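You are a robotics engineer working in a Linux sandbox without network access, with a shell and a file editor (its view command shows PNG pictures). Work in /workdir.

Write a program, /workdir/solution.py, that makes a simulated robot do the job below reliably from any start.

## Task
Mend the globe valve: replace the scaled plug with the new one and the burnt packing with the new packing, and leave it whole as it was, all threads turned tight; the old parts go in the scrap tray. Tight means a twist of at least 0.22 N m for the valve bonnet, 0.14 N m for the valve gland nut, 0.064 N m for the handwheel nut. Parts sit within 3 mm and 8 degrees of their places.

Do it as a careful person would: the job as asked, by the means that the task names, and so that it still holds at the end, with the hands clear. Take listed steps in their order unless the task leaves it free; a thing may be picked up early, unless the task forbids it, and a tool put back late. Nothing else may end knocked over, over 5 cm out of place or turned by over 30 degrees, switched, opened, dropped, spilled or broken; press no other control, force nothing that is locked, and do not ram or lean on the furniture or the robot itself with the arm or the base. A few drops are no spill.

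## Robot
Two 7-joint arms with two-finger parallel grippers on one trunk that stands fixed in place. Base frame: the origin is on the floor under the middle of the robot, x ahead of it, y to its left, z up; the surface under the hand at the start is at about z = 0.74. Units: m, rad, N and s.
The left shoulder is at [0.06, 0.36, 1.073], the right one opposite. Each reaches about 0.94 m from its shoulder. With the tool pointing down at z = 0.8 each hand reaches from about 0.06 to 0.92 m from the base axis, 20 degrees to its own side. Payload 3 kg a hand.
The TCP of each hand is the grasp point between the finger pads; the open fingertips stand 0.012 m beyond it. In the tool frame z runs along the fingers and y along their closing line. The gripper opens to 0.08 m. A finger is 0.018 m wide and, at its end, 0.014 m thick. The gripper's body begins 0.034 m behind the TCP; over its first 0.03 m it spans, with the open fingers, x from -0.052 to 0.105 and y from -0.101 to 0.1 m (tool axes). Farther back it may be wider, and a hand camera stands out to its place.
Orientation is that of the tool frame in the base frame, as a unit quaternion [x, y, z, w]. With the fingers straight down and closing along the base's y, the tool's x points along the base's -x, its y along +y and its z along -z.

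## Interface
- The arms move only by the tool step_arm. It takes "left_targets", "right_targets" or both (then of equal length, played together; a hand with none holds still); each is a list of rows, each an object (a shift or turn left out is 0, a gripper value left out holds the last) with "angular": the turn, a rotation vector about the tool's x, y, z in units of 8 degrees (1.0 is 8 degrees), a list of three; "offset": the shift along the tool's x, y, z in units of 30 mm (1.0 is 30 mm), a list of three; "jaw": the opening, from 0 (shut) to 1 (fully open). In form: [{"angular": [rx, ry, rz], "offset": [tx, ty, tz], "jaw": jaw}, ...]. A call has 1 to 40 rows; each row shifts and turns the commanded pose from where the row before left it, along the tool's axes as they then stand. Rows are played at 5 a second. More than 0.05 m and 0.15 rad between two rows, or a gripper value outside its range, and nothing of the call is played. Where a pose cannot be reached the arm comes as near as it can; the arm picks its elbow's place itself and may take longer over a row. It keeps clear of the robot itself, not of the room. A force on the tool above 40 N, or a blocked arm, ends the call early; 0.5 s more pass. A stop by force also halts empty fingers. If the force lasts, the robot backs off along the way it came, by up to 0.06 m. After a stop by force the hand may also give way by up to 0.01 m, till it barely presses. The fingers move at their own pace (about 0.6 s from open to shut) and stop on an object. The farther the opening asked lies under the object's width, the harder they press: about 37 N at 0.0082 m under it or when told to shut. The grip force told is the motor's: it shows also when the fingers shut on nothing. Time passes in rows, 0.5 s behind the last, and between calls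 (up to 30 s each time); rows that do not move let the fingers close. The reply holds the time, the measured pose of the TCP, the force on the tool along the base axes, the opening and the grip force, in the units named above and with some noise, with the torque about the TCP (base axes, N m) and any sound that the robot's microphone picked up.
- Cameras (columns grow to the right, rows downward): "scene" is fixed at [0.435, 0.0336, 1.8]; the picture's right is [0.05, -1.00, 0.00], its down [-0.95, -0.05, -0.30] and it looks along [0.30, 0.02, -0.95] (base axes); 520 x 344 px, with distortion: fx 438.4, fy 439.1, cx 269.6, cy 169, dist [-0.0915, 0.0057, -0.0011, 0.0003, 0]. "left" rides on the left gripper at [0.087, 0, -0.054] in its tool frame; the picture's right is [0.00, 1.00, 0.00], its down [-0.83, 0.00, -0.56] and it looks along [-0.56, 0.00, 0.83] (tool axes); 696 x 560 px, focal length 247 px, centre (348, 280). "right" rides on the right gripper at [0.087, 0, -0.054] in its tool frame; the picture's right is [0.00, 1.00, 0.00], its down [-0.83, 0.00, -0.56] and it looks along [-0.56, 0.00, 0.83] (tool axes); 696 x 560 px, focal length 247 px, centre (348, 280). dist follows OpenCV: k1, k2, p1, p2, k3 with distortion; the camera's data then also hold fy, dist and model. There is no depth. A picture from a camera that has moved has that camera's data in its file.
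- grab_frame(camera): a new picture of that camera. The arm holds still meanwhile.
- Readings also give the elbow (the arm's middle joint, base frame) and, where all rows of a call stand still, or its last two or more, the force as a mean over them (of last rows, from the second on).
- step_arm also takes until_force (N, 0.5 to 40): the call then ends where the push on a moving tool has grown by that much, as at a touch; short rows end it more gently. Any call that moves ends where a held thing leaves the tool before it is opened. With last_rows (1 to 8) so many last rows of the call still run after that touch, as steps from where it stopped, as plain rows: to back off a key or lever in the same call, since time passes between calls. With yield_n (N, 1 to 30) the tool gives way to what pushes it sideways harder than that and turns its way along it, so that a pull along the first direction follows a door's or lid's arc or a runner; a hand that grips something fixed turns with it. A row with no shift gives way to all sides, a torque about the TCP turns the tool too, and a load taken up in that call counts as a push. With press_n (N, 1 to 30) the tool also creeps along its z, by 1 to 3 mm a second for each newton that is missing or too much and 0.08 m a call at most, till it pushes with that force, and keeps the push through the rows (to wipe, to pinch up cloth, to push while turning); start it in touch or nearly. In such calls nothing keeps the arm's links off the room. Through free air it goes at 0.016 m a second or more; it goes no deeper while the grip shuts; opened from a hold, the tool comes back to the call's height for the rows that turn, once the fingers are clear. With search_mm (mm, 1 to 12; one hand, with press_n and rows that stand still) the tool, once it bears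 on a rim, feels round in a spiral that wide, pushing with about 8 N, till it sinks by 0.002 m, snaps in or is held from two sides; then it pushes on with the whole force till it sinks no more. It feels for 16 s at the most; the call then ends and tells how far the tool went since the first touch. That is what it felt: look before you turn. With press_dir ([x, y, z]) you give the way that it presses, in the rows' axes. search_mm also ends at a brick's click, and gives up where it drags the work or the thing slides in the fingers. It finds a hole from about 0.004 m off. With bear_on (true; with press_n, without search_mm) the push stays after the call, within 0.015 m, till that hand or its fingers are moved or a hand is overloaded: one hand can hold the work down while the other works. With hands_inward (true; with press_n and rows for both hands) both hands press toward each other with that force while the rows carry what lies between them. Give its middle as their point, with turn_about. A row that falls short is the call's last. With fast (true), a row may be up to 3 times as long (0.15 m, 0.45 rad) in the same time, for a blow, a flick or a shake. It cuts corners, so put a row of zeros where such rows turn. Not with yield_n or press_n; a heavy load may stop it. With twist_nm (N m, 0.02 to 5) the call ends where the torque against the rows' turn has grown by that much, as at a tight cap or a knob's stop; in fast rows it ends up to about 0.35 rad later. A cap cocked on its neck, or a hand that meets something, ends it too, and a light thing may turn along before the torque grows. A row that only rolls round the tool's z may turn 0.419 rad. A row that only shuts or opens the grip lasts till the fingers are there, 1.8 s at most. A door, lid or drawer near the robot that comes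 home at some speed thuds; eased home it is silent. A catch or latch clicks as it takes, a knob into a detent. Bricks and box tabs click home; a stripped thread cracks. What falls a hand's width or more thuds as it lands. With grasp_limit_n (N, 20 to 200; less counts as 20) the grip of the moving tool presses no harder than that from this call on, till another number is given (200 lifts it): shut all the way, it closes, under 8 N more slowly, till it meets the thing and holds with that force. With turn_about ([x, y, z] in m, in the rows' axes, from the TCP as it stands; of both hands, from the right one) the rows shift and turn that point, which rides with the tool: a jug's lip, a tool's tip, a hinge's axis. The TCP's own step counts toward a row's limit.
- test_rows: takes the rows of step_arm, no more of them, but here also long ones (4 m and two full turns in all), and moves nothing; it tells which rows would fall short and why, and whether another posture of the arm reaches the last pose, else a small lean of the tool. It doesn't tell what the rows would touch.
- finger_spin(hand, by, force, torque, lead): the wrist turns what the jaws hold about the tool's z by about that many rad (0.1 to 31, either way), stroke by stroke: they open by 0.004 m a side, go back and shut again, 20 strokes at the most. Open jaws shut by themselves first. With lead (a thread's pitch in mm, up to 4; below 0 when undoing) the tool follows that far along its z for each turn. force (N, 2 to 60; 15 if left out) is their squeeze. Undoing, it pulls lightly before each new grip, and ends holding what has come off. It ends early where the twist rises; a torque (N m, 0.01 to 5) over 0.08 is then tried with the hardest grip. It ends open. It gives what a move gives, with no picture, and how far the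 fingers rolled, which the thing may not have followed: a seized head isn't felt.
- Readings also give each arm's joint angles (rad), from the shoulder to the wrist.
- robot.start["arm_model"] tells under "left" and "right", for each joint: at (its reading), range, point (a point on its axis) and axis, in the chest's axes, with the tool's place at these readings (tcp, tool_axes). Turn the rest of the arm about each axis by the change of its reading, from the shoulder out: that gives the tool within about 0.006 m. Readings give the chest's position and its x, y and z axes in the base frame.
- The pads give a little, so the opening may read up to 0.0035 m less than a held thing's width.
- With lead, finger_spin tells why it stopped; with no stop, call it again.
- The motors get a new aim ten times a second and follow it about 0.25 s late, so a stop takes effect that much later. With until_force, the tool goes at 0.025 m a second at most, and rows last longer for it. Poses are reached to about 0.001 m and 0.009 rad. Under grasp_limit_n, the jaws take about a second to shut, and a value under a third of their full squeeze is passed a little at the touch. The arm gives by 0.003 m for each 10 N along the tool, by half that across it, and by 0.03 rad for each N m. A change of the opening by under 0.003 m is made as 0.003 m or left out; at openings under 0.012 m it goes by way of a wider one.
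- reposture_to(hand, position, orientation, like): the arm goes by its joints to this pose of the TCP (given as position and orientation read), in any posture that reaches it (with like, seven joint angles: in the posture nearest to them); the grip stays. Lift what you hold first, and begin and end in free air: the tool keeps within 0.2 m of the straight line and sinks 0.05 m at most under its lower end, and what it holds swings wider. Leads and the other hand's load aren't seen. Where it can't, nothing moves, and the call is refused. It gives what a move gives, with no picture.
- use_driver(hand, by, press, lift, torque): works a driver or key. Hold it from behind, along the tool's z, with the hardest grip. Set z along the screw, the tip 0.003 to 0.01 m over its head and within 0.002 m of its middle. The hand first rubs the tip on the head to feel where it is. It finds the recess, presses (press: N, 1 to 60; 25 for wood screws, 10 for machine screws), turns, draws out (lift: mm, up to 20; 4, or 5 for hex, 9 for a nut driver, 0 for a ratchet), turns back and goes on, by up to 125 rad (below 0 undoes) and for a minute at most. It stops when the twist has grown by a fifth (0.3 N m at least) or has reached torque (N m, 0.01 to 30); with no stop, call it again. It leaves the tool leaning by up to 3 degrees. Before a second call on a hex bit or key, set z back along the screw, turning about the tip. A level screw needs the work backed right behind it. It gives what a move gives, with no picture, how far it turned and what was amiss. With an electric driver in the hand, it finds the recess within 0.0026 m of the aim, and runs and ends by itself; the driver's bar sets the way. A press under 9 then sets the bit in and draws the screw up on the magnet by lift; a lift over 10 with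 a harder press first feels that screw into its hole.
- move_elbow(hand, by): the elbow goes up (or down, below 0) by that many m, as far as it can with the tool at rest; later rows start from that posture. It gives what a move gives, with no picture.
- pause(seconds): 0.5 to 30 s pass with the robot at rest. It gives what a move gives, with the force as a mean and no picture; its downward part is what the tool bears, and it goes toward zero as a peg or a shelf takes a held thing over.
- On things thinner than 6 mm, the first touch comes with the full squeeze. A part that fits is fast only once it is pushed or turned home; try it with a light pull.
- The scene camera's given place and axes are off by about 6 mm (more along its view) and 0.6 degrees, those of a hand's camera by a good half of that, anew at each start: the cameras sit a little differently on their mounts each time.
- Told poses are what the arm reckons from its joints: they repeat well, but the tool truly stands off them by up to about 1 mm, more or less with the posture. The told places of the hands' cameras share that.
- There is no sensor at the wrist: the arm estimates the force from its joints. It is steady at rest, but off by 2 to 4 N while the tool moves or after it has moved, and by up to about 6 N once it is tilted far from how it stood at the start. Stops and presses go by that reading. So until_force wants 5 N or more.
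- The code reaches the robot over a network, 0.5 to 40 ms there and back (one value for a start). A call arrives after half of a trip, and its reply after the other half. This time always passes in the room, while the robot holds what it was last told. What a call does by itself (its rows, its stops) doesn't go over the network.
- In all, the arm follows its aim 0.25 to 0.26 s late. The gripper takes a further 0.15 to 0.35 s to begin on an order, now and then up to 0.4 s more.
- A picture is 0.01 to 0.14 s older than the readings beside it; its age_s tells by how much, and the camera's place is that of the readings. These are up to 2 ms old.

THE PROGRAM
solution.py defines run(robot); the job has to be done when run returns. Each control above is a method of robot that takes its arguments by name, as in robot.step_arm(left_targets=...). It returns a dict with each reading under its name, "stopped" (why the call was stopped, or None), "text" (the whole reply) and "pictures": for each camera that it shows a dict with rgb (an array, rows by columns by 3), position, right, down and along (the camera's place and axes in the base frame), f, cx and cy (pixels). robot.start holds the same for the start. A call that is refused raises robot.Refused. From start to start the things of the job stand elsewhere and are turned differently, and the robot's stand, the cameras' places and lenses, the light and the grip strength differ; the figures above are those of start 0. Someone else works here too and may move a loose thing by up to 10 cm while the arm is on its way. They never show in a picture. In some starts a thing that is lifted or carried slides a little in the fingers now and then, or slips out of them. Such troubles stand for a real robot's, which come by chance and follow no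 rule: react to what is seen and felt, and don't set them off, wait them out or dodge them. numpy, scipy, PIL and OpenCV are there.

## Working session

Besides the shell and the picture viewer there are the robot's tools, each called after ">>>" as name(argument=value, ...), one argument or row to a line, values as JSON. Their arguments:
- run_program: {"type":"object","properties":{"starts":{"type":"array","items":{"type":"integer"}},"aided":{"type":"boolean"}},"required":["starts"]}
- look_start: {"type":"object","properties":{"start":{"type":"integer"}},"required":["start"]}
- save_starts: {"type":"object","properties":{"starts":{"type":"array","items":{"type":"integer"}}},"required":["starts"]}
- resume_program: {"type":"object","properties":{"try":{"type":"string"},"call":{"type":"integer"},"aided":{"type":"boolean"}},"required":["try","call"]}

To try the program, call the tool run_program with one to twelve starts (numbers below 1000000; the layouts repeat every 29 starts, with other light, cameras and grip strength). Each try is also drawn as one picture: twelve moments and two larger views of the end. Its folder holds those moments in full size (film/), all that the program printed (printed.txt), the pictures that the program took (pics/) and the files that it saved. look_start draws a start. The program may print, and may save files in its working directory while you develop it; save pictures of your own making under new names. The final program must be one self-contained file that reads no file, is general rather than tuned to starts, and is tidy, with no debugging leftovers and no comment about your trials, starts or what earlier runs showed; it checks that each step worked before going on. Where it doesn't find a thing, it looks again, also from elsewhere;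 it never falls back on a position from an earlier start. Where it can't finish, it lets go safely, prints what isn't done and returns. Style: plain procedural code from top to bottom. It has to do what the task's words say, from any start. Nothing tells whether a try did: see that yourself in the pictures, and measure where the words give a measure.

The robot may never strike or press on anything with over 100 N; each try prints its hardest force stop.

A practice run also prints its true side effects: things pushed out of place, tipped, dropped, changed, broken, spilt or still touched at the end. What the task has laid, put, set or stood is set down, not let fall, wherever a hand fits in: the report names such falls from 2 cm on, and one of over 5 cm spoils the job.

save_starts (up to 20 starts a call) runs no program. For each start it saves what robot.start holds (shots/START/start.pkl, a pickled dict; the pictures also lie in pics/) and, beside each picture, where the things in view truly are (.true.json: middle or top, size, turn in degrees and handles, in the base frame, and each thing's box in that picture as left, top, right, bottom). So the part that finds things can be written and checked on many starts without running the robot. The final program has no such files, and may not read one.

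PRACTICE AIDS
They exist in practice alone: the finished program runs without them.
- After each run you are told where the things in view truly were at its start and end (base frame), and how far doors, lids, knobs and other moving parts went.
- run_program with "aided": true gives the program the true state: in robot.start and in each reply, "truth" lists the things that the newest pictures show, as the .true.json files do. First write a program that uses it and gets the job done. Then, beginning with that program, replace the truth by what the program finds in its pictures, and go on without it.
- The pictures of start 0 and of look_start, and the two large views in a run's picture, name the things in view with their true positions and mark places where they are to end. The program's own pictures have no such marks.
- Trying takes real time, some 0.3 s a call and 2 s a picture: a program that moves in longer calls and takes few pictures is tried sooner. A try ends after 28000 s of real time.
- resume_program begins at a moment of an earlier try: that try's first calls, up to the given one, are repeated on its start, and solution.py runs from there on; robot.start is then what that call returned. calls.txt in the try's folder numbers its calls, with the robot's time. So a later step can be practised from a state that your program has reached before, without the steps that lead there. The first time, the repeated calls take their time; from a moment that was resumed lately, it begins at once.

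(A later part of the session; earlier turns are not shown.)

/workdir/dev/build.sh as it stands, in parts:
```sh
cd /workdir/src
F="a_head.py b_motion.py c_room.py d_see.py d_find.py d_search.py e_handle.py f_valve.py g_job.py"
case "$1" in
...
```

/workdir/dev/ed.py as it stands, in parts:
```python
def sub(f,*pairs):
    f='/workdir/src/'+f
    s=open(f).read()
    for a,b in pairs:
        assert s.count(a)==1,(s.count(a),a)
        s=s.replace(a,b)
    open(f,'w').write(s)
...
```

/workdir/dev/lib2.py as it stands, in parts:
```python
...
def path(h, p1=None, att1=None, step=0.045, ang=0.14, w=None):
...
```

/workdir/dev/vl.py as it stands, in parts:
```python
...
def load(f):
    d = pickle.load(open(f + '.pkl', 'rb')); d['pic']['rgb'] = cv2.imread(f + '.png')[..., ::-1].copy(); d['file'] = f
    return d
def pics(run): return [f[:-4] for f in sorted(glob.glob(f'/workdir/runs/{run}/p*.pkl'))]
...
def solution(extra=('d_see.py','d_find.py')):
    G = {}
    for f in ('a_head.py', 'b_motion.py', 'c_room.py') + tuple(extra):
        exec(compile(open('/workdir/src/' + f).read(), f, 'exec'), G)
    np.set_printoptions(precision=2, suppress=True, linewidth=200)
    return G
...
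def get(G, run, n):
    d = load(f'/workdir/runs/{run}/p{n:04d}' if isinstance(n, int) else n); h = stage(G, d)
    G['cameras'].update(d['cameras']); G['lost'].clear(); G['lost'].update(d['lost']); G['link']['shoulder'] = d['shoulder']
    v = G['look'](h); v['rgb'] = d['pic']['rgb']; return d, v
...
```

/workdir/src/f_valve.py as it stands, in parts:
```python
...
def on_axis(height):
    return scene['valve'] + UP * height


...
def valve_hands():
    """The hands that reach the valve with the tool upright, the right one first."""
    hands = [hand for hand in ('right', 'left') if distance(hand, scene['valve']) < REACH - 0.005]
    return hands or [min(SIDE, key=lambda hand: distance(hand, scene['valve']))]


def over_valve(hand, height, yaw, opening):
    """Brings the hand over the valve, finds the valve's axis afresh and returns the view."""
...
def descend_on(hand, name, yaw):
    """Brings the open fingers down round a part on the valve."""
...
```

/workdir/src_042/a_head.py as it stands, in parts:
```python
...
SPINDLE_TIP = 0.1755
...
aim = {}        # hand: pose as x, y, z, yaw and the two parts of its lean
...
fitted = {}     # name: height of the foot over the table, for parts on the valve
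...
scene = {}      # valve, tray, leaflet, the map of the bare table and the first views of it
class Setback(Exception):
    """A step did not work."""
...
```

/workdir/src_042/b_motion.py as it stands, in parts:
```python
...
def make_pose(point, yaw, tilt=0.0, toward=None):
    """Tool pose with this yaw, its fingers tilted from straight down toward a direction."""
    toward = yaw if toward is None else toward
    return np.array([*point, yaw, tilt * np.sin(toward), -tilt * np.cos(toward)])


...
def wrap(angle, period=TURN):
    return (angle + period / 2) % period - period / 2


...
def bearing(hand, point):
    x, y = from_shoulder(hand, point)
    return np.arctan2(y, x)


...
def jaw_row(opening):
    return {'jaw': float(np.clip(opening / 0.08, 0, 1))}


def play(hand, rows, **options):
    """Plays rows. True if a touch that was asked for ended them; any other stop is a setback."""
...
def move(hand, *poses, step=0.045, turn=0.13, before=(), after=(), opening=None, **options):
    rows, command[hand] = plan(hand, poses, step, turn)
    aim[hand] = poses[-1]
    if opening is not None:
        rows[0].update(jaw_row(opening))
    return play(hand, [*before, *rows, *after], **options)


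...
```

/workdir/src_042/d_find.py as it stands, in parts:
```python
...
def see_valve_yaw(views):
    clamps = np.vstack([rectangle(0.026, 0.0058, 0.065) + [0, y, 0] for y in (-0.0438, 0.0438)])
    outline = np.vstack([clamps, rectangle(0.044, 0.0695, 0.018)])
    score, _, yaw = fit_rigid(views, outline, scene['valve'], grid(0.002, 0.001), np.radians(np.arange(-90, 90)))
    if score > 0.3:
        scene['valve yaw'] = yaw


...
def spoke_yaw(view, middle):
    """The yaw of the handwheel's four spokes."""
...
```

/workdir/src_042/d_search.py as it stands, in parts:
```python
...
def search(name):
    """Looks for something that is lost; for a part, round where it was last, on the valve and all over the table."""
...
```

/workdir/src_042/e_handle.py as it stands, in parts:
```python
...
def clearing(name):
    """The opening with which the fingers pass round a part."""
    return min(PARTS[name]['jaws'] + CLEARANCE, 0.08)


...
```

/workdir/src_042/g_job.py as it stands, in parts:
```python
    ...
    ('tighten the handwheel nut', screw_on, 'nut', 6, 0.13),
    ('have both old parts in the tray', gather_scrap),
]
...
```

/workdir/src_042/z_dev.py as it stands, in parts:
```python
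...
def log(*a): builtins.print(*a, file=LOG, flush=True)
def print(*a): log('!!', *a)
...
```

```bash
cd /workdir && sed -n 385,420p runs/047_start83/log.txt | cut -c1-190; sed -n 580,597p runs/047_start85/log.txt | cut -c1-190
```

```text
@G new plug [-38.9   0.   21.2] -69.4 err=[-0.  -0.1 -0.6] tilt=78/78
   #368 [510] l step n=4  p=[0.6044 0.1221 0.9702] yaw=-100 t=9 d=[-1.5 -0.2  0.2] F=[-0.3, 1.3, -0.3] Mz=-0.08 w=0.0136 q3=0.7 q7=-1.3
   #370 [513] l step n=8  p=[0.3972 0.0528 0.9708] yaw=-207 t=69 d=[-0.8 -0.   0.8] F=[-0.8, 1.8, 0.2] Mz=-0.23 w=0.0136 q3=2.0 q7=-0.7
   #371 [515] l step n=4  p=[0.3975 0.053  0.8018] yaw=-207 t=69 d=[-0.5  0.2 -0.1] F=[0.3, -0.4, 0.6] Mz=-0.18 w=0.0136 q3=2.3 q7=0.4
   #372 [518] l step n=13 {'until_force': 6} p=[0.3977 0.0523 0.7836] yaw=-207 t=69 d=[-0.3 -0.5  7.7] F=[1.3, -1.5, 0.0] Mz=-0.05 w=0.0133 q3=2.4 q7=0.5
        | stopped in row 12 (left hand): touch
   #373 [518] l step n=1  p=[0.3977 0.0523 0.7836] yaw=-207 t=69 d=[-0.3 -0.5  0. ] F=[1.3, -1.4, 0.6] Mz=-0.04 w=0.0275 q3=2.4 q7=0.5
   #374 [519] l step n=1  p=[0.3973 0.0522 0.834 ] yaw=-207 t=69 d=[-0.7 -0.6  0.4] F=[0.4, -0.3, 0.3] Mz=-0.22 w=0.0275 q3=2.2 q7=0.3
   #376 pic left
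@L new plug True [0.62, 0.62] err=[-0.5  0.  -0. ] tilt=0/0 0.74
  #377 [529] l step n=3  p=[0.3969 0.0525 0.9694] yaw=-207 t=69 d=[-1.1 -0.3 -0.6] F=[-1.2, 1.0, 0.8] Mz=-0.16 w=0.0275 q3=2.1 q7=-0.7
  #378 [530] l step n=1  p=[0.3975 0.0524 1.03  ] yaw=-207 t=69 d=[-0.5 -0.4  0. ] F=[-0.2, 1.3, -0.4] Mz=-0.25 w=0.0275 q3=2.2 q7=-0.9
  #379 test left hand would fall short: row 3, 4, 5, 6, 7, 8 (row 3: the arm would meet the robot's body; short by 0.022 m and 0.175 rad; another posture of the a
  #381 [531] l step n=2  p=[0.3969 0.0529 1.1022] yaw=-207 t=69 d=[-1.1  0.1 -0.6] F=[1.3, -0.1, 0.1] Mz=-0.34 w=0.0275 q3=2.4 q7=-1.2
  #382 [536] l repo n=0  p=[0.3894 0.5095 1.1026] yaw=-207 t=69 d=[ -8.6 456.7  -0.2] F=[1.1, 0.3, -1.3] Mz=-0.16 w=0.0275 q3=0.4 q7=-0.6
  #383 [536] l step n=1  p=[0.3906 0.51   1.1025] yaw=0 t=0 d=[ 0.7  0.  -0.3] F=[0.3, -0.3, -1.9] Mz=-0.08 w=0.0275 q3=0.4 q7=-0.7
 > pick_up right new plug 0.8735338390972176 0.0 0 t=536
   #386 [540] r step n=10  p=[0.4003 0.0484 0.9701] yaw=50 t=0 d=[-2.2 -0.6  0.1] F=[-0.4, 1.3, 0.8] Mz=-0.04 w=0.0252 q3=0.2 q7=0.0
   #387 [542] r step n=3  p=[0.4003 0.05   0.8367] yaw=50 t=0 d=[-2.2  1.  -0.3] F=[0.8, 1.0, -2.0] Mz=0.0 w=0.0252 q3=0.1 q7=0.1
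   #389 pic right
@L new plug True [0.04, 0.77] err=[-0.8  0.2 -0. ] tilt=0/0 0.74
   #390 [544] r step n=1  p=[0.4004 0.05   0.8115] yaw=50 t=0 d=[-1.8  0.8 -0.5] F=[-1.3, 0.7, -0.4] Mz=-0.03 w=0.0252 q3=0.1 q7=0.1
   #391 [546] r step n=7 {'until_force': 6} p=[0.4005 0.0498 0.7868] yaw=50 t=0 d=[-1.7  0.6 -0.2] F=[0.9, 0.9, 0.2] Mz=0.02 w=0.0252 q3=0.1 q7=0.1
   #392 [547] r step n=1  p=[0.4005 0.0499 0.7869] yaw=50 t=0 d=[-1.7  0.7 -0.1] F=[1.1, 1.0, 0.7] Mz=0.02 w=0.0112 q3=0.1 q7=0.1
   #393 [547] r step n=1  p=[0.4002 0.0492 0.8165] yaw=50 t=0 d=[-2.   0.  -0.5] F=[-0.4, 0.6, -1.9] Mz=-0.06 w=0.0017 q3=0.1 q7=0.1
  < Setback pick_up the new plug slipped in the fingers
 < Setback fetch the new plug slipped in the fingers
!! Setback while trying to fit the new plug: the new plug slipped in the fingers.
> make_safe t=547
  #394 [548] r step n=3  p=[0.4002 0.0497 0.8215] yaw=50 t=0 d=[   0.     0.5 -148.5] F=[-0.4, 1.6, -2.2] Mz=-0.08 w=0.0 q3=0.1 q7=0.1
       | stopped in row 1 (right hand): the held thing left the tool; the commanded pose is now the measured one
 < Setback make_safe the right arm did not get through: stopped in row 1 (right hand): the held thing left the tool; the commanded pose is now the measured one
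!! Setback while trying to fit the new plug: the right arm did not get through: stopped in row 1 (right hand): the held thing left the tool; the commanded pose is now the measured one.
> make_safe t=548
  #395 [549] r step n=1  p=[0.4002 0.0497 0.8214] yaw=50 t=0 d=[ 0.   0.  -0.1] F=[-0.3, 1.6, -1.9] Mz=-0.06 w=0.0139 q3=0.1 q7=0.1
  #396 [550] r step n=3  p=[0.4005 0.0494 0.9696] yaw=50 t=0 d=[ 0.3 -0.3 -0.4] F=[0.5, 0.4, -0.8] Mz=-0.07 w=0.0139 q3=0.2 q7=0.0
> fetch wheel t=796
 > pick_up right wheel 0.4772715275339159 0.0 0 t=796
   #527 [801] r step n=2  p=[0.6833 0.0295 0.9702] yaw=0 t=0 d=[-0.2 -0.2  0.2] F=[-0.3, 0.8, -1.2] Mz=0.02 w=0.0221 q3=0.0 q7=0.6
   #529 [802] r step n=3  p=[0.5532 0.0896 0.9703] yaw=27 t=0 d=[-0.6 -0.4  0.3] F=[0.0, 1.0, -1.3] Mz=-0.01 w=0.067 q3=0.1 q7=0.3
   #530 [804] r step n=3  p=[0.5538 0.0908 0.8029] yaw=27 t=0 d=[ 0.   0.8 -0.1] F=[-0.6, -0.5, -1.0] Mz=0.04 w=0.067 q3=0.1 q7=0.3
   #532 pic right
@L wheel True [0.84] err=[0.1 0.2 0. ] tilt=0/0 0.74
   #533 [805] r step n=1  p=[0.5546 0.0911 0.7783] yaw=27 t=0 d=[0.5 0.9 0.3] F=[-0.7, -0.4, 1.1] Mz=0.04 w=0.067 q3=0.1 q7=0.3
   #534 [812] r step n=29 {'until_force': 6} p=[0.554  0.0906 0.7526] yaw=27 t=0 d=[-0.1  0.4  3.6] F=[-0.1, 0.4, 1.4] Mz=0.04 w=0.067 q3=0.1 q7=0.3
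        | stopped in row 29 (right hand): touch
   #535 [813] r step n=1  p=[0.5541 0.0905 0.7539] yaw=27 t=0 d=[-0.   0.3  0.3] F=[-0.2, 0.3, 0.7] Mz=0.1 w=0.067 q3=0.1 q7=0.3
   #536 [814] r step n=1  p=[0.5541 0.0904 0.7538] yaw=27 t=0 d=[-0.   0.2  0.2] F=[-0.2, 0.3, 0.8] Mz=0.09 w=0.0 q3=0.1 q7=0.3
   #537 [816] r step n=1  p=[0.5541 0.0904 0.7538] yaw=27 t=0 d=[-0.   0.2  0.2] F=[-0.1, 0.3, 0.8] Mz=0.1 w=0.067 q3=0.1 q7=0.3
  < Setback pick_up the fingers shut to 0.0 mm, which is not the wheel
 < Setback fetch the fingers shut to 0.0 mm, which is not the wheel
!! Setback while trying to fit the handwheel: the fingers shut to 0.0 mm, which is not the wheel.
> make_safe t=816
  #538 [817] r step n=4  p=[0.5539 0.0904 0.9699] yaw=27 t=0 d=[-0.2  0.2 -0.1] F=[-0.1, 0.4, -0.5] Mz=0.12 w=0.067 q3=0.2 q7=0.3
```

```bash
cd /workdir && cat > dev/yw.py <<'EOF'
import glob,pickle,sys
for d in sorted(glob.glob('/workdir/runs/'+sys.argv[1]+'_*')):
    out=[];last=None
    lg=open(d+'/log.txt').read()
    import re
    m=re.search(r'=== step 16 .* call=(\d+)',lg)
    if not m: continue
    c=int(m[1])
    for f in sorted(glob.glob(d+'/p*.pkl')):
        n=int(f[-8:-4])
        if n<c: continue
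        k=pickle.load(open(f,'rb'))['known']
        t=tuple(int(k[x]['yaw'])+90 for x in ('globe valve body','valve spindle','red handwheel'))
        if t!=last: out.append(f'{n-c}:%d,%d,%d'%t)
        last=t
    print(d[-7:],' '.join(out))
EOF
python dev/yw.py 047; python dev/yw.py 042
```

```text
start81 0:0,7,-4 15:0,-1,-4 26:0,-1,1 33:0,-1,0 57:0,-7,-11 84:0,-11,-11 111:0,-19,-12 130:0,-12,-12
start82 0:0,3,7 15:0,1,7 26:0,1,0 33:0,1,-1 84:0,0,0 109:0,-6,0 128:0,0,0
start83 0:0,1,-4 26:0,1,-1 84:0,1,0 109:0,-4,3 112:0,-3,3 127:0,3,3
start84 0:0,-1,-5 26:0,-1,0 84:0,2,2 109:0,-3,3 112:0,-1,3 127:0,4,3
start85 0:0,-2,-4 15:0,0,-4 29:0,0,-5 60:0,0,-18 67:0,0,0 143:0,-5,0 146:0,-4,0 161:0,2,2
start86 0:-1,7,-4 15:-1,-1,-4 26:-1,-1,0 33:-1,-1,-1 57:-1,-3,-2 84:-1,-2,-2 109:-1,-8,-2 127:-1,-4,-2
start87 0:0,3,9 15:0,0,9 26:0,0,15 33:0,0,0 109:0,5,11 112:0,7,11 127:0,10,11
start88 0:0,2,-3 26:0,2,1 57:0,3,4 111:0,1,6 114:0,6,6 129:0,2,0
start90 0:1,7,4 15:1,0,4 26:1,0,0 109:1,-3,0 112:1,0,0
start91 0:0,4,13 15:0,0,13 26:0,0,1 33:0,0,0 84:0,1,1 111:0,0,2 114:0,-1,2 129:0,2,2
start93 0:0,7,1 15:0,-1,1 26:0,-1,2 33:0,-1,0 84:0,-1,1 109:0,-7,1 112:0,-7,0 127:0,1,1
start94 0:0,1,-1 26:0,1,0 84:0,1,1 109:0,-2,3 112:0,-3,3 127:0,3,3
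start60 0:0,2,-1 15:0,1,-1 26:0,1,1 122:0,5,1
start63 0:0,1,-12 26:0,1,4 33:0,1,0 122:0,-9,-4
start71 0:0,7,0 15:0,0,0 26:0,0,2 33:0,0,0 122:0,5,8
start72 0:0,-7,-33 15:0,1,-33 26:0,1,-19 33:0,1,-2 84:0,-1,-1 124:0,1,1
start73 0:0,4,-5 15:0,0,-5 26:0,0,-1 33:0,0,0 123:0,-4,0
start74 0:0,1,-3 26:0,1,1 33:0,1,0 124:0,0,1
start75 0:0,-1,12 26:0,-1,1 33:0,-1,0 84:0,1,1 122:0,-1,0
start76 0:0,3,-4 15:0,-1,-4 26:0,-1,-19 54:0,-1,-14 61:0,-1,0 112:0,1,1 150:0,1,2
start77 0:0,4,12 15:0,0,12 26:0,0,-1 122:0,-4,-1
start78 0:1,8,-4 15:1,0,-4 26:1,0,-15 33:1,0,1 127:1,4,4
start79 0:0,0,-4 26:0,0,0 123:0,2,2
start80 0:0,4,-5 15:0,0,-5 26:0,0,-2 33:0,0,-1 57:0,-1,0 84:0,0,0
```

```bash
cd /workdir && grep -n "force" runs/047_start83/log.txt | grep "|" | cut -c1-250; grep -n "40 N\|force stop" runs/047_start83/calls.txt | head; sed -n 420,470p runs/047_start83/log.txt | cut -c1-170
```

```text
503:        | stopped in row 29 (right hand): the force on the tool passed its limit at 40 N (the readings are from after the stop); the commanded pose is now the measured one
  #396 [550] r step n=3  p=[0.4005 0.0494 0.9696] yaw=50 t=0 d=[ 0.3 -0.3 -0.4] F=[0.5, 0.4, -0.8] Mz=-0.07 w=0.0139 q3=0.2 q7=0.0
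 > release_wheel t=550
> search new plug t=550
 > inspect new plug t=550
   #397 [551] r step n=1  p=[0.4002 0.0497 1.0294] yaw=50 t=0 d=[ 0.   0.  -0.6] F=[1.2, 0.6, -0.7] Mz=-0.07 w=0.0139 q3=0.2 q7=0.0
   #399 [553] r step n=10  p=[ 0.3901 -0.5103  1.1024] yaw=0 t=0 d=[ 0.2 -0.3 -0.4] F=[1.3, 0.5, 1.0] Mz=-0.07 w=0.0139 q3=-0.4 q7=-0.2
   #401 [556] l step n=8  p=[0.3854 0.0642 0.9694] yaw=-42 t=0 d=[-0.   1.5 -0.6] F=[-0.8, -1.4, 0.0] Mz=-0.12 w=0.0799 q3=1.2 q7=-0.4
   #402 [558] l step n=3  p=[0.3851 0.0648 0.8195] yaw=-42 t=0 d=[-0.3  2.1 -0.5] F=[-1.3, -2.2, 1.5] Mz=0.0 w=0.0799 q3=2.1 q7=-0.6
   #404 pic left
@L new plug True [0.3, 0.67] err=[-0.7  0.8 -0. ] tilt=0/0 0.74
> fetch new plug t=559
  #405 [565] l step n=3  p=[0.3851 0.0642 0.9693] yaw=-42 t=0 d=[-0.3  1.5 -0.7] F=[-0.8, -0.6, -2.6] Mz=-0.17 w=0.0799 q3=1.2 q7=-0.4
  #406 [566] l step n=1  p=[0.3848 0.0639 1.0294] yaw=-42 t=0 d=[-0.6  1.2 -0.6] F=[1.3, -0.9, -0.5] Mz=-0.09 w=0.0799 q3=1.1 q7=-0.4
  #408 [566] l step n=1  p=[0.3853 0.0639 1.0497] yaw=-42 t=0 d=[-0.1  1.2 -0.3] F=[0.8, 0.2, -0.5] Mz=-0.17 w=0.0799 q3=1.0 q7=-0.4
  #409 [569] l repo n=0  p=[0.3856 0.0634 1.0505] yaw=-42 t=0 d=[0.2 0.7 0.5] F=[-0.1, 0.4, -1.1] Mz=0.06 w=0.0799 q3=0.1 q7=-0.0
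  #411 [572] l step n=8  p=[0.3883 0.5091 1.1017] yaw=0 t=0 d=[-1.6 -0.9 -1.1] F=[0.9, -3.1, -0.7] Mz=-0.03 w=0.0799 q3=-0.4 q7=-0.2
 > pick_up right new plug 0.8802879843581466 0.0 0 t=572
   #414 [575] r step n=10  p=[0.4003 0.0495 0.9704] yaw=50 t=0 d=[ 1.  -1.3  0.4] F=[1.3, 1.0, 0.2] Mz=0.07 w=0.0252 q3=0.2 q7=0.0
   #415 [577] r step n=3  p=[0.399  0.0504 0.8358] yaw=50 t=0 d=[-0.3 -0.4 -1.2] F=[-0.5, 0.3, -0.4] Mz=0.08 w=0.0252 q3=0.1 q7=0.1
   #417 pic right
@L new plug True [0.02, 0.76] err=[-0.4  0.1 -0. ] tilt=0/0 0.74
   #418 [579] r step n=1  p=[0.3993 0.0508 0.811 ] yaw=50 t=0 d=[-0.3  0.7 -1. ] F=[0.0, 1.0, 2.4] Mz=0.0 w=0.0252 q3=0.1 q7=0.1
   #419 [581] r step n=7 {'until_force': 6} p=[0.3994 0.05   0.7856] yaw=50 t=0 d=[-0.2 -0.1 -1.4] F=[-0.3, 2.1, 0.3] Mz=0.08 w=0.0252 q3=0.1 q7=0.1
   #420 [582] r step n=1  p=[0.3995 0.0502 0.7864] yaw=50 t=0 d=[-0.1  0.1 -0.6] F=[-1.4, 2.1, 2.1] Mz=0.07 w=0.0112 q3=0.1 q7=0.1
   #421 [583] r step n=1  p=[0.3993 0.0497 0.8158] yaw=50 t=0 d=[-0.3 -0.4 -1.2] F=[1.2, 0.2, -1.7] Mz=0.06 w=0.0112 q3=0.1 q7=0.1
> lower_onto right 0.048 0.082 0.4682476922016983 t=583
  #422 [584] r step n=4  p=[0.3989 0.0502 0.9695] yaw=50 t=0 d=[-0.7  0.1 -0.5] F=[-1.3, 0.1, 0.2] Mz=-0.04 w=0.0112 q3=0.2 q7=0.0
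  #424 [586] r step n=6  p=[ 0.6338 -0.0698  0.9697] yaw=27 t=0 d=[ 0.3  0.1 -0.3] F=[0.1, 0.1, 0.1] Mz=-0.02 w=0.0112 q3=0.0 q7=0.0
  #425 [587] r step n=2  p=[ 0.6337 -0.0701  0.8933] yaw=27 t=0 d=[ 0.2 -0.2 -0.1] F=[0.0, -1.2, -1.0] Mz=0.04 w=0.0112 q3=-0.0 q7=-0.0
  #427 pic right
@V 0.73 [ 0.6335 -0.07  ] [-0.5 -0. ]
@g new plug [ 0.1  0.  46.4] err=[-0.5 -0.1 -0.3] tilt=0/1
@G new plug [ 0.1  0.  46.9] -0.0 err=[-0.5 -0.1 -0.8] tilt=0/1
  #428 [589] r step n=1  p=[ 0.634  -0.0701  0.8754] yaw=27 t=0 d=[ 0.5 -0.1  0.5] F=[1.1, 1.6, 0.3] Mz=0.05 w=0.0112 q3=-0.0 q7=-0.0
  #429 [593] r step n=15 {'until_force': 6} p=[ 0.6338 -0.0696  0.8341] yaw=27 t=0 d=[0.3 0.4 2.2] F=[0.5, 0.0, 4.7] Mz=0.06 w=0.0112 q3=-0.0 q7=-0.0
 #430 [594] r step n=1  p=[ 0.6338 -0.0696  0.8341] yaw=27 t=0 d=[0.3 0.4 2.2] F=[2.1, 0.5, 0.3] Mz=0.07 w=0.0252 q3=-0.0 q7=-0.0
> seen_on_valve new plug t=594
  #431 [595] r step n=2  p=[ 0.6332 -0.0701  0.9455] yaw=27 t=0 d=[-0.3 -0.1  0. ] F=[0.8, 0.7, 0.1] Mz=-0.1 w=0.0252 q3=-0.0 q7=-0.0
  #432 [597] r step n=1  p=[ 0.6335 -0.0701  0.9453] yaw=27 t=0 d=[ 0.  -0.1 -0.2] F=[1.1, 1.0, -0.4] Mz=-0.07 w=0.0799 q3=-0.0 q7=-0.0
  #434 pic right
@V 0.76 [ 0.6338 -0.07  ] [-0.2 -0. ]
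@H new plug -1.0 None -1.0
=== step 12 fit the spindle and the bonnet call=434 t=598
> fetch spindle t=598
 > pick_up right spindle 0.5774305010827747 0.0 0 t=598
   #437 [604] r step n=4  p=[ 0.4143 -0.1288  0.9702] yaw=33 t=0 d=[-0.1  0.3  0.2] F=[-0.5, 1.0, -1.4] Mz=-0.06 w=0.0224 q3=0.0 q7=-0.0
   #438 [606] r step n=2  p=[ 0.4139 -0.1293  0.8551] yaw=33 t=0 d=[-0.5 -0.2  0.1] F=[-0.4, 0.6, 0.5] Mz=0.03 w=0.0224 q3=0.1 q7=-0.0
   #440 pic right
@L spindle True [0.09, 0.75] err=[-0.4  0.1 -0.2] tilt=0/0 0.74
   #441 [608] r step n=1  p=[ 0.4147 -0.1287  0.8298] yaw=33 t=0 d=[ 0.1  0.2 -0.2] F=[-0.8, -0.5, -0.4] Mz=-0.06 w=0.0224 q3=0.1 q7=0.0
   #442 [610] r step n=7 {'until_force': 6} p=[ 0.415  -0.1289  0.8058] yaw=33 t=0 d=[ 0.4 -0.   0.8] F=[0.3, 1.3, -0.7] Mz=0.11 w=0.0224 q3=0.0 q7=0.0
```

```bash
cd /workdir && sed -n 494,512p runs/047_start83/log.txt | cut -c1-200; sed -n 497,506p runs/047_start83/log.txt | grep -o "#[0-9]*" | head -1; grep -c "passed its limit" runs/0[34]*/log.txt | grep -v ":0"
```

```text
=== step 13 fit the new packing call=459 t=628
> fetch new packing t=628
 > pick_up right new packing 0.6333156945317533 0.0 0 t=628
   #462 [633] r step n=4  p=[0.6933 0.1055 0.9689] yaw=36 t=0 d=[-0.8 -0.1 -1.1] F=[-0.1, -0.7, -0.3] Mz=0.03 w=0.0303 q3=0.1 q7=0.0
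   #463 [634] r step n=3  p=[0.6942 0.106  0.8114] yaw=36 t=0 d=[ 0.1  0.4 -0.6] F=[-1.1, 0.2, -1.1] Mz=-0.12 w=0.0303 q3=0.1 q7=0.0
   #465 pic right
@L new packing True [0.39, 0.84] err=[-0.8 -0.1  0.5] tilt=0/0 0.749
   #466 [636] r step n=1  p=[0.6952 0.1047 0.7865] yaw=36 t=0 d=[-0.  -0.2 -0.5] F=[1.0, 1.3, -0.6] Mz=-0.05 w=0.0303 q3=0.1 q7=0.0
   #467 [643] r step n=29 {'until_force': 6} p=[0.695  0.1052 0.7615] yaw=36 t=0 d=[-0.2  0.3  3.5] F=[1.3, 0.9, 0.1] Mz=-0.11 w=0.0303 q3=0.1 q7=0.0
        | stopped in row 29 (right hand): the force on the tool passed its limit at 40 N (the readings are from after the stop); the commanded pose is now the measured one
   #468 [644] r step n=1  p=[0.6948 0.1051 0.7619] yaw=36 t=0 d=[-0.2 -0.1 -0.7] F=[1.2, 1.8, -0.4] Mz=-0.06 w=0.0303 q3=0.1 q7=0.0
   #469 [645] r step n=1  p=[0.6948 0.1051 0.7619] yaw=36 t=0 d=[-0.2 -0.1 -0.7] F=[1.1, 1.8, -0.3] Mz=-0.06 w=0.0167 q3=0.1 q7=0.0
   #470 [645] r step n=1  p=[0.6943 0.1049 0.791 ] yaw=36 t=0 d=[-0.7 -0.3 -1.6] F=[0.7, 0.9, -0.7] Mz=-0.1 w=0.0167 q3=0.1 q7=0.0
> lower_onto right 0.126 0.1755 0.46792210501943177 t=645
  #471 [647] r step n=4  p=[0.6949 0.1048 0.9701] yaw=36 t=0 d=[-0.1 -0.4  0.1] F=[1.6, 0.3, -1.4] Mz=-0.02 w=0.0167 q3=0.1 q7=0.0
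  #473 [648] r step n=5  p=[ 0.6327 -0.0698  0.9697] yaw=27 t=0 d=[-0.8  0.3 -0.3] F=[1.8, 1.9, -1.4] Mz=-0.02 w=0.0167 q3=0.0 q7=0.0
  #474 [649] r step n=1  p=[ 0.6332 -0.0704  0.9537] yaw=27 t=0 d=[-0.3 -0.3  0.3] F=[1.6, 1.8, 0.4] Mz=-0.08 w=0.0167 q3=0.0 q7=0.0
  #476 pic right
@V 0.62 [ 0.6331 -0.0694] [-0.9  0.6]
#462
runs/031_start0/log.txt:12
runs/037_start11/log.txt:1
runs/038_start27/log.txt:4
runs/038_start30/log.txt:30
runs/039_start39/log.txt:2
runs/039_start42/log.txt:1
runs/040_start47/log.txt:16
runs/040_start55/log.txt:2
runs/040_start56/log.txt:4
runs/041_start60/log.txt:4
runs/041_start67/log.txt:1
runs/047_start83/log.txt:1
```

```bash
cd /workdir && grep -o "passed its limit at [0-9]* N" runs/03[5-9]*/log.txt runs/04*/log.txt | sed 's/.log.txt:passed its limit at//' | sort | uniq -c | awk '{printf "%s:%s×%s ", $2,$3,$1}'; echo; cat dev/vl.py | head -50
```

```text
runs/037_start11:40×1 runs/038_start27:40×4 runs/038_start30:40×27 runs/038_start30:48×3 runs/039_start39:40×2 runs/039_start42:40×1 runs/040_start47:40×16 runs/040_start55:40×2 runs/040_start56:40×4 runs/041_start60:40×4 runs/041_start67:40×1 runs/047_start83:40×1 
import pickle, glob, cv2, numpy as np
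def load(f):
    d = pickle.load(open(f + '.pkl', 'rb')); d['pic']['rgb'] = cv2.imread(f + '.png')[..., ::-1].copy(); d['file'] = f
    return d
def pics(run): return [f[:-4] for f in sorted(glob.glob(f'/workdir/runs/{run}/p*.pkl'))]
def meta(f): return pickle.load(open(f + '.pkl', 'rb'))
import builtins, sys
def solution(extra=('d_see.py','d_find.py')):
    G = {}
    for f in ('a_head.py', 'b_motion.py', 'c_room.py') + tuple(extra):
        exec(compile(open('/workdir/src/' + f).read(), f, 'exec'), G)
    np.set_printoptions(precision=2, suppress=True, linewidth=200)
    return G
def draw(view, pixels_list, box=None, sc=4, rgb=None):
    im = view['rgb'] if rgb is None else rgb
    allp = np.vstack([p.reshape(-1, 2) for p in pixels_list])
    if box is None:
        lo = np.maximum(allp.min(0) - 10, 0).astype(int); hi = np.minimum(allp.max(0) + 10, [695, 559]).astype(int)
    else: lo, hi = np.array(box[:2]), np.array(box[2:])
    c = cv2.resize(np.ascontiguousarray(im[lo[1]:hi[1], lo[0]:hi[0]]), None, fx=sc, fy=sc, interpolation=cv2.INTER_CUBIC)
    for P, col in zip(pixels_list, [(0, 255, 0), (255, 0, 255), (0, 255, 255)]):
        for u in (P.mean(1) if P.ndim == 3 else P):
            q = (u - lo + 0.5) * sc - 0.5; cv2.circle(c, (int(q[0] * 16), int(q[1] * 16)), 12, col, -1, cv2.LINE_AA, 4)
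    return c[::-1, ::-1].copy()
def sheet(ims, cols, f='/workdir/pics/m.png', labels=None):
    h = max(i.shape[0] for i in ims); w = max(i.shape[1] for i in ims)
    W = np.zeros((h * ((len(ims) + cols - 1) // cols), w * cols, 3), np.uint8)
    for k, i in enumerate(ims):
        W[h * (k // cols):, w * (k % cols):][:i.shape[0], :i.shape[1]] = i
        if labels: cv2.putText(W, labels[k], (w * (k % cols) + 3, h * (k // cols) + 14), 0, 0.45, (255, 255, 0))
    cv2.imwrite(f, W[..., ::-1])
from scipy.spatial.transform import Rotation
MP = np.array([0.0868, 0, -0.0534]); MA = np.array([[0, -0.8269, -0.5623], [1, 0, 0], [0, -0.5623, 0.8269]]); MA /= np.linalg.norm(MA, axis=0)
def stage(G, d):
    """makes the solution's functions see this stored picture"""
    h = d['hand']; pic = d['pic']; st = dict(d['state'])
    if not d.get('settled'):
        R = np.array([pic['right'], pic['down'], pic['along']]).T @ MA.T
        st[h + '_position'] = pic['position'] - R @ MP; st[h + '_orientation'] = Rotation.from_matrix(R).as_quat()
    G['link'].update(readings=st, holding=d.get('holding'))
    G['call'] = lambda c, **a: {'pictures': {h: pic}}
    for k in ('held', 'loose', 'fitted', 'scene'): G[k].clear(); G[k].update(pickle.loads(pickle.dumps(d[k])))
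    if not d.get('settled') and 'wheel' in G['fitted']: G['fitted']['washer'] = 0.165
    return h
def get(G, run, n):
    d = load(f'/workdir/runs/{run}/p{n:04d}' if isinstance(n, int) else n); h = stage(G, d)
    G['cameras'].update(d['cameras']); G['lost'].clear(); G['lost'].update(d['lost']); G['link']['shoulder'] = d['shoulder']
    v = G['look'](h); v['rgb'] = d['pic']['rgb']; return d, v
def views(G, run, want=lambda d: True):
    G['cameras'].clear()
```

```bash
cd /workdir && cat > dev/t23.py <<'EOF'
import sys,glob; sys.path.insert(0,'/workdir/dev')
import vl, numpy as np
G=vl.solution()
for d in sorted(glob.glob('/workdir/runs/04[27]_*')):
    run=d.split('/')[-1]; f=vl.pics(run)[-1]
    m,v=vl.get(G,run,f); k=m['known']; G['see_valve_yaw']([v])
    s=G['spoke_yaw'](v,G['scene']['valve']+G['UP']*0.160)
    print(run[-2:], m['tag'][-30:], 'spoke err %.1f'%np.degrees(G['wrap'](s-np.radians(k['red handwheel']['yaw']),np.pi/2)),'valve err %.1f'%(np.degrees(G['scene']['valve yaw'])-90-k['globe valve body']['yaw']))
EOF
python dev/t23.py
```

```text
60 _on_valve over_valve see_valve spoke err -1.0 valve err 1.0
63 _on_valve over_valve see_valve spoke err 0.1 valve err 0.0
71 _on_valve over_valve see_valve spoke err 0.7 valve err 1.0
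72 _on_valve over_valve see_valve spoke err -0.2 valve err 0.0
73 _on_valve over_valve see_valve spoke err -1.0 valve err 0.0
74 _on_valve over_valve see_valve spoke err -0.9 valve err 0.0
75 _on_valve over_valve see_valve spoke err 0.5 valve err 0.0
76 _on_valve over_valve see_valve spoke err 0.7 valve err 0.0
77 _on_valve over_valve see_valve spoke err -0.8 valve err 1.0
78 _on_valve over_valve see_valve spoke err -0.9 valve err 0.0
79 _on_valve over_valve see_valve spoke err 0.2 valve err 1.0
80 _on_valve over_valve see_valve spoke err -0.9 valve err 0.0
81 _on_valve over_valve see_valve spoke err -0.8 valve err 1.0
82 _on_valve over_valve see_valve spoke err -0.6 valve err 0.0
83 _on_valve over_valve see_valve spoke err -0.8 valve err 0.0
84 _on_valve over_valve see_valve spoke err 0.1 valve err 0.0
85 _on_valve over_valve see_valve spoke err 0.7 valve err 0.0
86 _on_valve over_valve see_valve spoke err 0.2 valve err 1.0
87 _on_valve over_valve see_valve spoke err 0.4 valve err 0.0
88 _on_valve over_valve see_valve spoke err -1.1 valve err 1.0
90 _on_valve over_valve see_valve spoke err 1.0 valve err -1.0
91 _on_valve over_valve see_valve spoke err -0.3 valve err 0.0
93 _on_valve over_valve see_valve spoke err -0.8 valve err 0.0
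94 _on_valve over_valve see_valve spoke err -0.9 valve err 0.0
```

```bash
cd /workdir && cat > /tmp/e4.py <<'EOF'
import sys; sys.path.insert(0,'/workdir/dev')
from ed import *
s=open('/workdir/src/f_valve.py').read()
s+='''

def square_wheel():
    """Turns the handwheel till its spokes are in line with the valve, and a little past that to take up the play."""
    hand = valve_hands()[0]
    for _ in range(4):
        ahead = bearing(hand, scene['valve'])
        view = over_valve(hand, SPINDLE_TIP + 0.03, ahead, 0.08)
        see_valve_yaw([view])
        turn = wrap(scene['valve yaw'] - spoke_yaw(view, on_axis(fitted['wheel'] + 0.005)), np.pi / 2)
        if abs(turn) < np.radians(4):
            return
        descend_on(hand, 'wheel', ahead)
        poses = [make_pose(aim[hand][:3], ahead + turn + past) for past in (np.copysign(0.07, turn), 0.0)]
        move(hand, *poses, turn=0.04, before=[jaw_row(0)], after=[{}, {}, jaw_row(clearing('wheel'))])
    raise Setback('the spokes of the handwheel do not line up')
'''
open('/workdir/src/f_valve.py','w').write(s)
sub('g_job.py',("    ('have both old parts","    ('turn the handwheel to where it stood', square_wheel),\n    ('have both old parts"))
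EOF
python /tmp/e4.py; sh dev/build.sh dev; grep "=== step 19" runs/047_start81/log.txt runs/047_start87/log.txt; echo '{"resume":"047_start81","step":19}' > dev/cfg.json
```

```text
unused {'os', 'time'}
lines 1881 long []
runs/047_start81/log.txt:=== step 19 have both old parts in the tray call=646 t=1013
runs/047_start87/log.txt:=== step 19 have both old parts in the tray call=695 t=1074
```

```bash
cd /workdir && cat dev/cfg.json && wc -l src/*.py solution.py && cat src/g_job.py
```

```text
{"resume":"047_start81","step":19}
   141 src/a_head.py
   231 src/b_motion.py
    88 src/c_room.py
   360 src/d_find.py
   161 src/d_search.py
   186 src/d_see.py
   255 src/e_handle.py
   268 src/f_valve.py
   189 src/g_job.py
   110 src/z_dev.py
  1989 solution.py
  3978 total


# ---------------------------------------------------------------- the job

def take_off(hand, name):
    """Gets a part off the valve and into a hand."""
    if name == 'nut':
        hold_wheel(OTHER[hand])
    try:
        if name in THREADS:
            unscrew_from_above(hand, name)
        else:
            lift_off(hand, name)
    except Caught:
        if name == 'spindle' and seen_on_valve(name):
            unscrew_bonnet()
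        raise
    release_wheel()


def remove(name):
    if name in fitted:
        hand = valve_hands()[0]
        take_off(hand, name)
        set_down(hand, free_spot([hand]))


def scrap(name, end):
    """Takes an old part off the valve and sets it down in one end of the tray."""
    carriers = [hand for hand in ('right', 'left') if distance(hand, scene['tray'][0]) < REACH - 0.02]
    carriers = carriers or [min(SIDE, key=lambda hand: distance(hand, scene['tray'][0]))]
    if name in fitted:
        hand = ([hand for hand in valve_hands() if hand in carriers] + valve_hands())[0]
        take_off(hand, name)
        if hand not in carriers:
            set_down(hand, free_spot(SIDE))
    if name in loose and not scrapped(name):
        hand = fetch(name, carriers, upright=False)
    if not held:
        return
    middle = scene['tray'][0]
    yaw = bearing(hand, middle)
    travel(hand, make_pose(middle + UP * 0.23 - 0.03 * heading(yaw), yaw))
    view = look(hand)
    if not find_tray([view], middle, 0.16):
        lost['tray'] = middle
        raise Setback('the tray is not where it was')
    middle, yaw = scene['tray']
    set_down(hand, np.array([*(middle + 0.02 * end * heading(yaw))[:2], FLOORS['tray']]), view)
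    if not scrapped(name):
        raise Setback(f'the {name} is not in the tray')


def scrapped(name):
    return name in loose and in_tray(centre(name))


def gather_scrap():
    """Makes sure that the old parts are in the tray."""
    for name, end in (('old packing', 1), ('old plug', -1)):
        if name not in loose:
            search_table(name)
        if name not in loose:
            raise Missing(f'the {name} has not been found')
        if not scrapped(name):
            scrap(name, end)


def check_seated(name, rest):
    """Looks whether a part has gone home on the valve; one that stands too high is taken off again."""
    lose(name, scene['valve'])
    if not (seen_on_valve(name) or felt_on_valve(name)) or name not in fitted:
        raise Setback(f'the {name} is not on the valve')
    if fitted[name] > rest + 0.004:
        remove(name)
        raise Setback(f'the {name} did not go home')
    note_fitted(name, rest)


def refit(name, mouth):
    """Puts a part on the valve that needs no turning."""
    rest = rest_height(name)
    if name not in fitted:
        if name == 'wheel':
            square_spindle()
        hand = fetch(name, valve_hands())
        yaw = bearing(hand, scene['valve'])
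        if name == 'wheel':
            spokes = DOWN @ held[hand]['axes'][:, 0]
            yaw += wrap(scene['valve yaw'] - np.arctan2(spokes[1], spokes[0]) - yaw, np.pi / 2)
        lower_onto(hand, rest, mouth, yaw)
        let_go(hand)
        note_fitted(name, rest)
    check_seated(name, rest)


def screw_on(name, turns, torque):
    """Puts a nut on its thread, runs it down and tightens it."""
    hand, seat = valve_hands()[0], PARTS[name]['seat']
    rest = rest_height(name) + THREADS[name][0] * THREADS[name][1]
    if name not in fitted:
        fetch(name, [hand])
    if name == 'nut':
        hold_wheel(OTHER[hand])
    if name in fitted:
        fitted[name] = seat
        descend_on(hand, name, mid_yaw(hand, scene['valve']))
    else:
        lower_onto(hand, rest, SPINDLE_TIP, mid_yaw(hand, scene['valve']) + 2.3)
        screw_down(hand, name, turns, (rest - seat) / turns)
    tighten(hand, name, torque)
    fitted.update({part: PARTS[part]['seat'] for part in fitted})
    release_wheel()
    check_seated(name, seat)


def persist(task, step, *arguments):
    """Carries out one step of the job, and begins it again after a setback."""
    setbacks = []
    while len(setbacks) < 12 and sum(isinstance(setback, Missing) for setback in setbacks) < 3:
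        try:
            if setbacks:
                make_safe()
            for name in sorted(lost, key=lambda name: name != 'valve'):
                search(name)
            return step(*arguments)
        except Setback as setback:
            print(f'Setback while trying to {task}: {setback}.')
            setbacks.append(setback)
    raise Setback(f'could not {task}')


STEPS = [
    ('find the valve and its spares', survey),
    ('take off the handwheel nut', remove, 'nut'),
    ('take off the washer', remove, 'washer'),
    ('take off the handwheel', remove, 'wheel'),
    ('take off the gland nut', remove, 'gland'),
    ('take off the gland follower', remove, 'follower'),
    ('undo the bonnet', unscrew_bonnet),
    ('scrap the burnt packing', scrap, 'old packing', 1),
    ('lift out the bonnet and the spindle', remove, 'spindle'),
    ('scrap the scaled plug', scrap, 'old plug', -1),
    ('fit the new plug', refit, 'new plug', BODY_TOP),
    ('fit the spindle and the bonnet', refit, 'spindle', 0.118),
    ('fit the new packing', refit, 'new packing', SPINDLE_TIP),
    ('fit the gland follower', refit, 'follower', SPINDLE_TIP),
    ('tighten the gland nut and, through it, the bonnet', screw_on, 'gland', 8, 0.33),
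    ('fit the handwheel', refit, 'wheel', SPINDLE_TIP),
    ('fit the washer', refit, 'washer', SPINDLE_TIP),
    ('tighten the handwheel nut', screw_on, 'nut', 6, 0.13),
    ('turn the handwheel to where it stood', square_wheel),
    ('have both old parts in the tray', gather_scrap),
]


def withdraw():
    """Lets go of everything and takes both hands away."""
    for _ in range(3):
        try:
            make_safe()
            for hand in SIDE:
                go_home(hand)
            return
        except Setback as setback:
            print(f'Setback while drawing back: {setback}.')


def run(robot):
    start = robot.start
    chest, chest_axes = np.array(start['chest position']), np.array(start['chest axes'])
    for store in (link, aim, command, held, loose, lost, fitted, opinions, cameras, scene):
        store.clear()
    link.update(robot=robot, readings=start, home=set(SIDE), holding=None)
    link['shoulder'] = {hand: chest + start['arm_model'][hand]['point'][0] @ chest_axes for hand in SIDE}
    link['roll range'] = {hand: start['arm_model'][hand]['range'][6] for hand in SIDE}
    for hand in SIDE:
        adopt_measured(hand)
    fitted.update({name: part['seat'] for name, part in PARTS.items() if 'new' not in name})
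    scene.update({'blocked': [], 'orbit': np.radians(100), 'valve yaw': 0.0})
    for index, step in enumerate(STEPS):
        try:
            persist(*step)
        except Setback:
            print('Not done: ' + '; '.join(task for task, *_ in STEPS[index:]) + '.')
            break
    else:
        print('The valve is mended.')
    withdraw()
```

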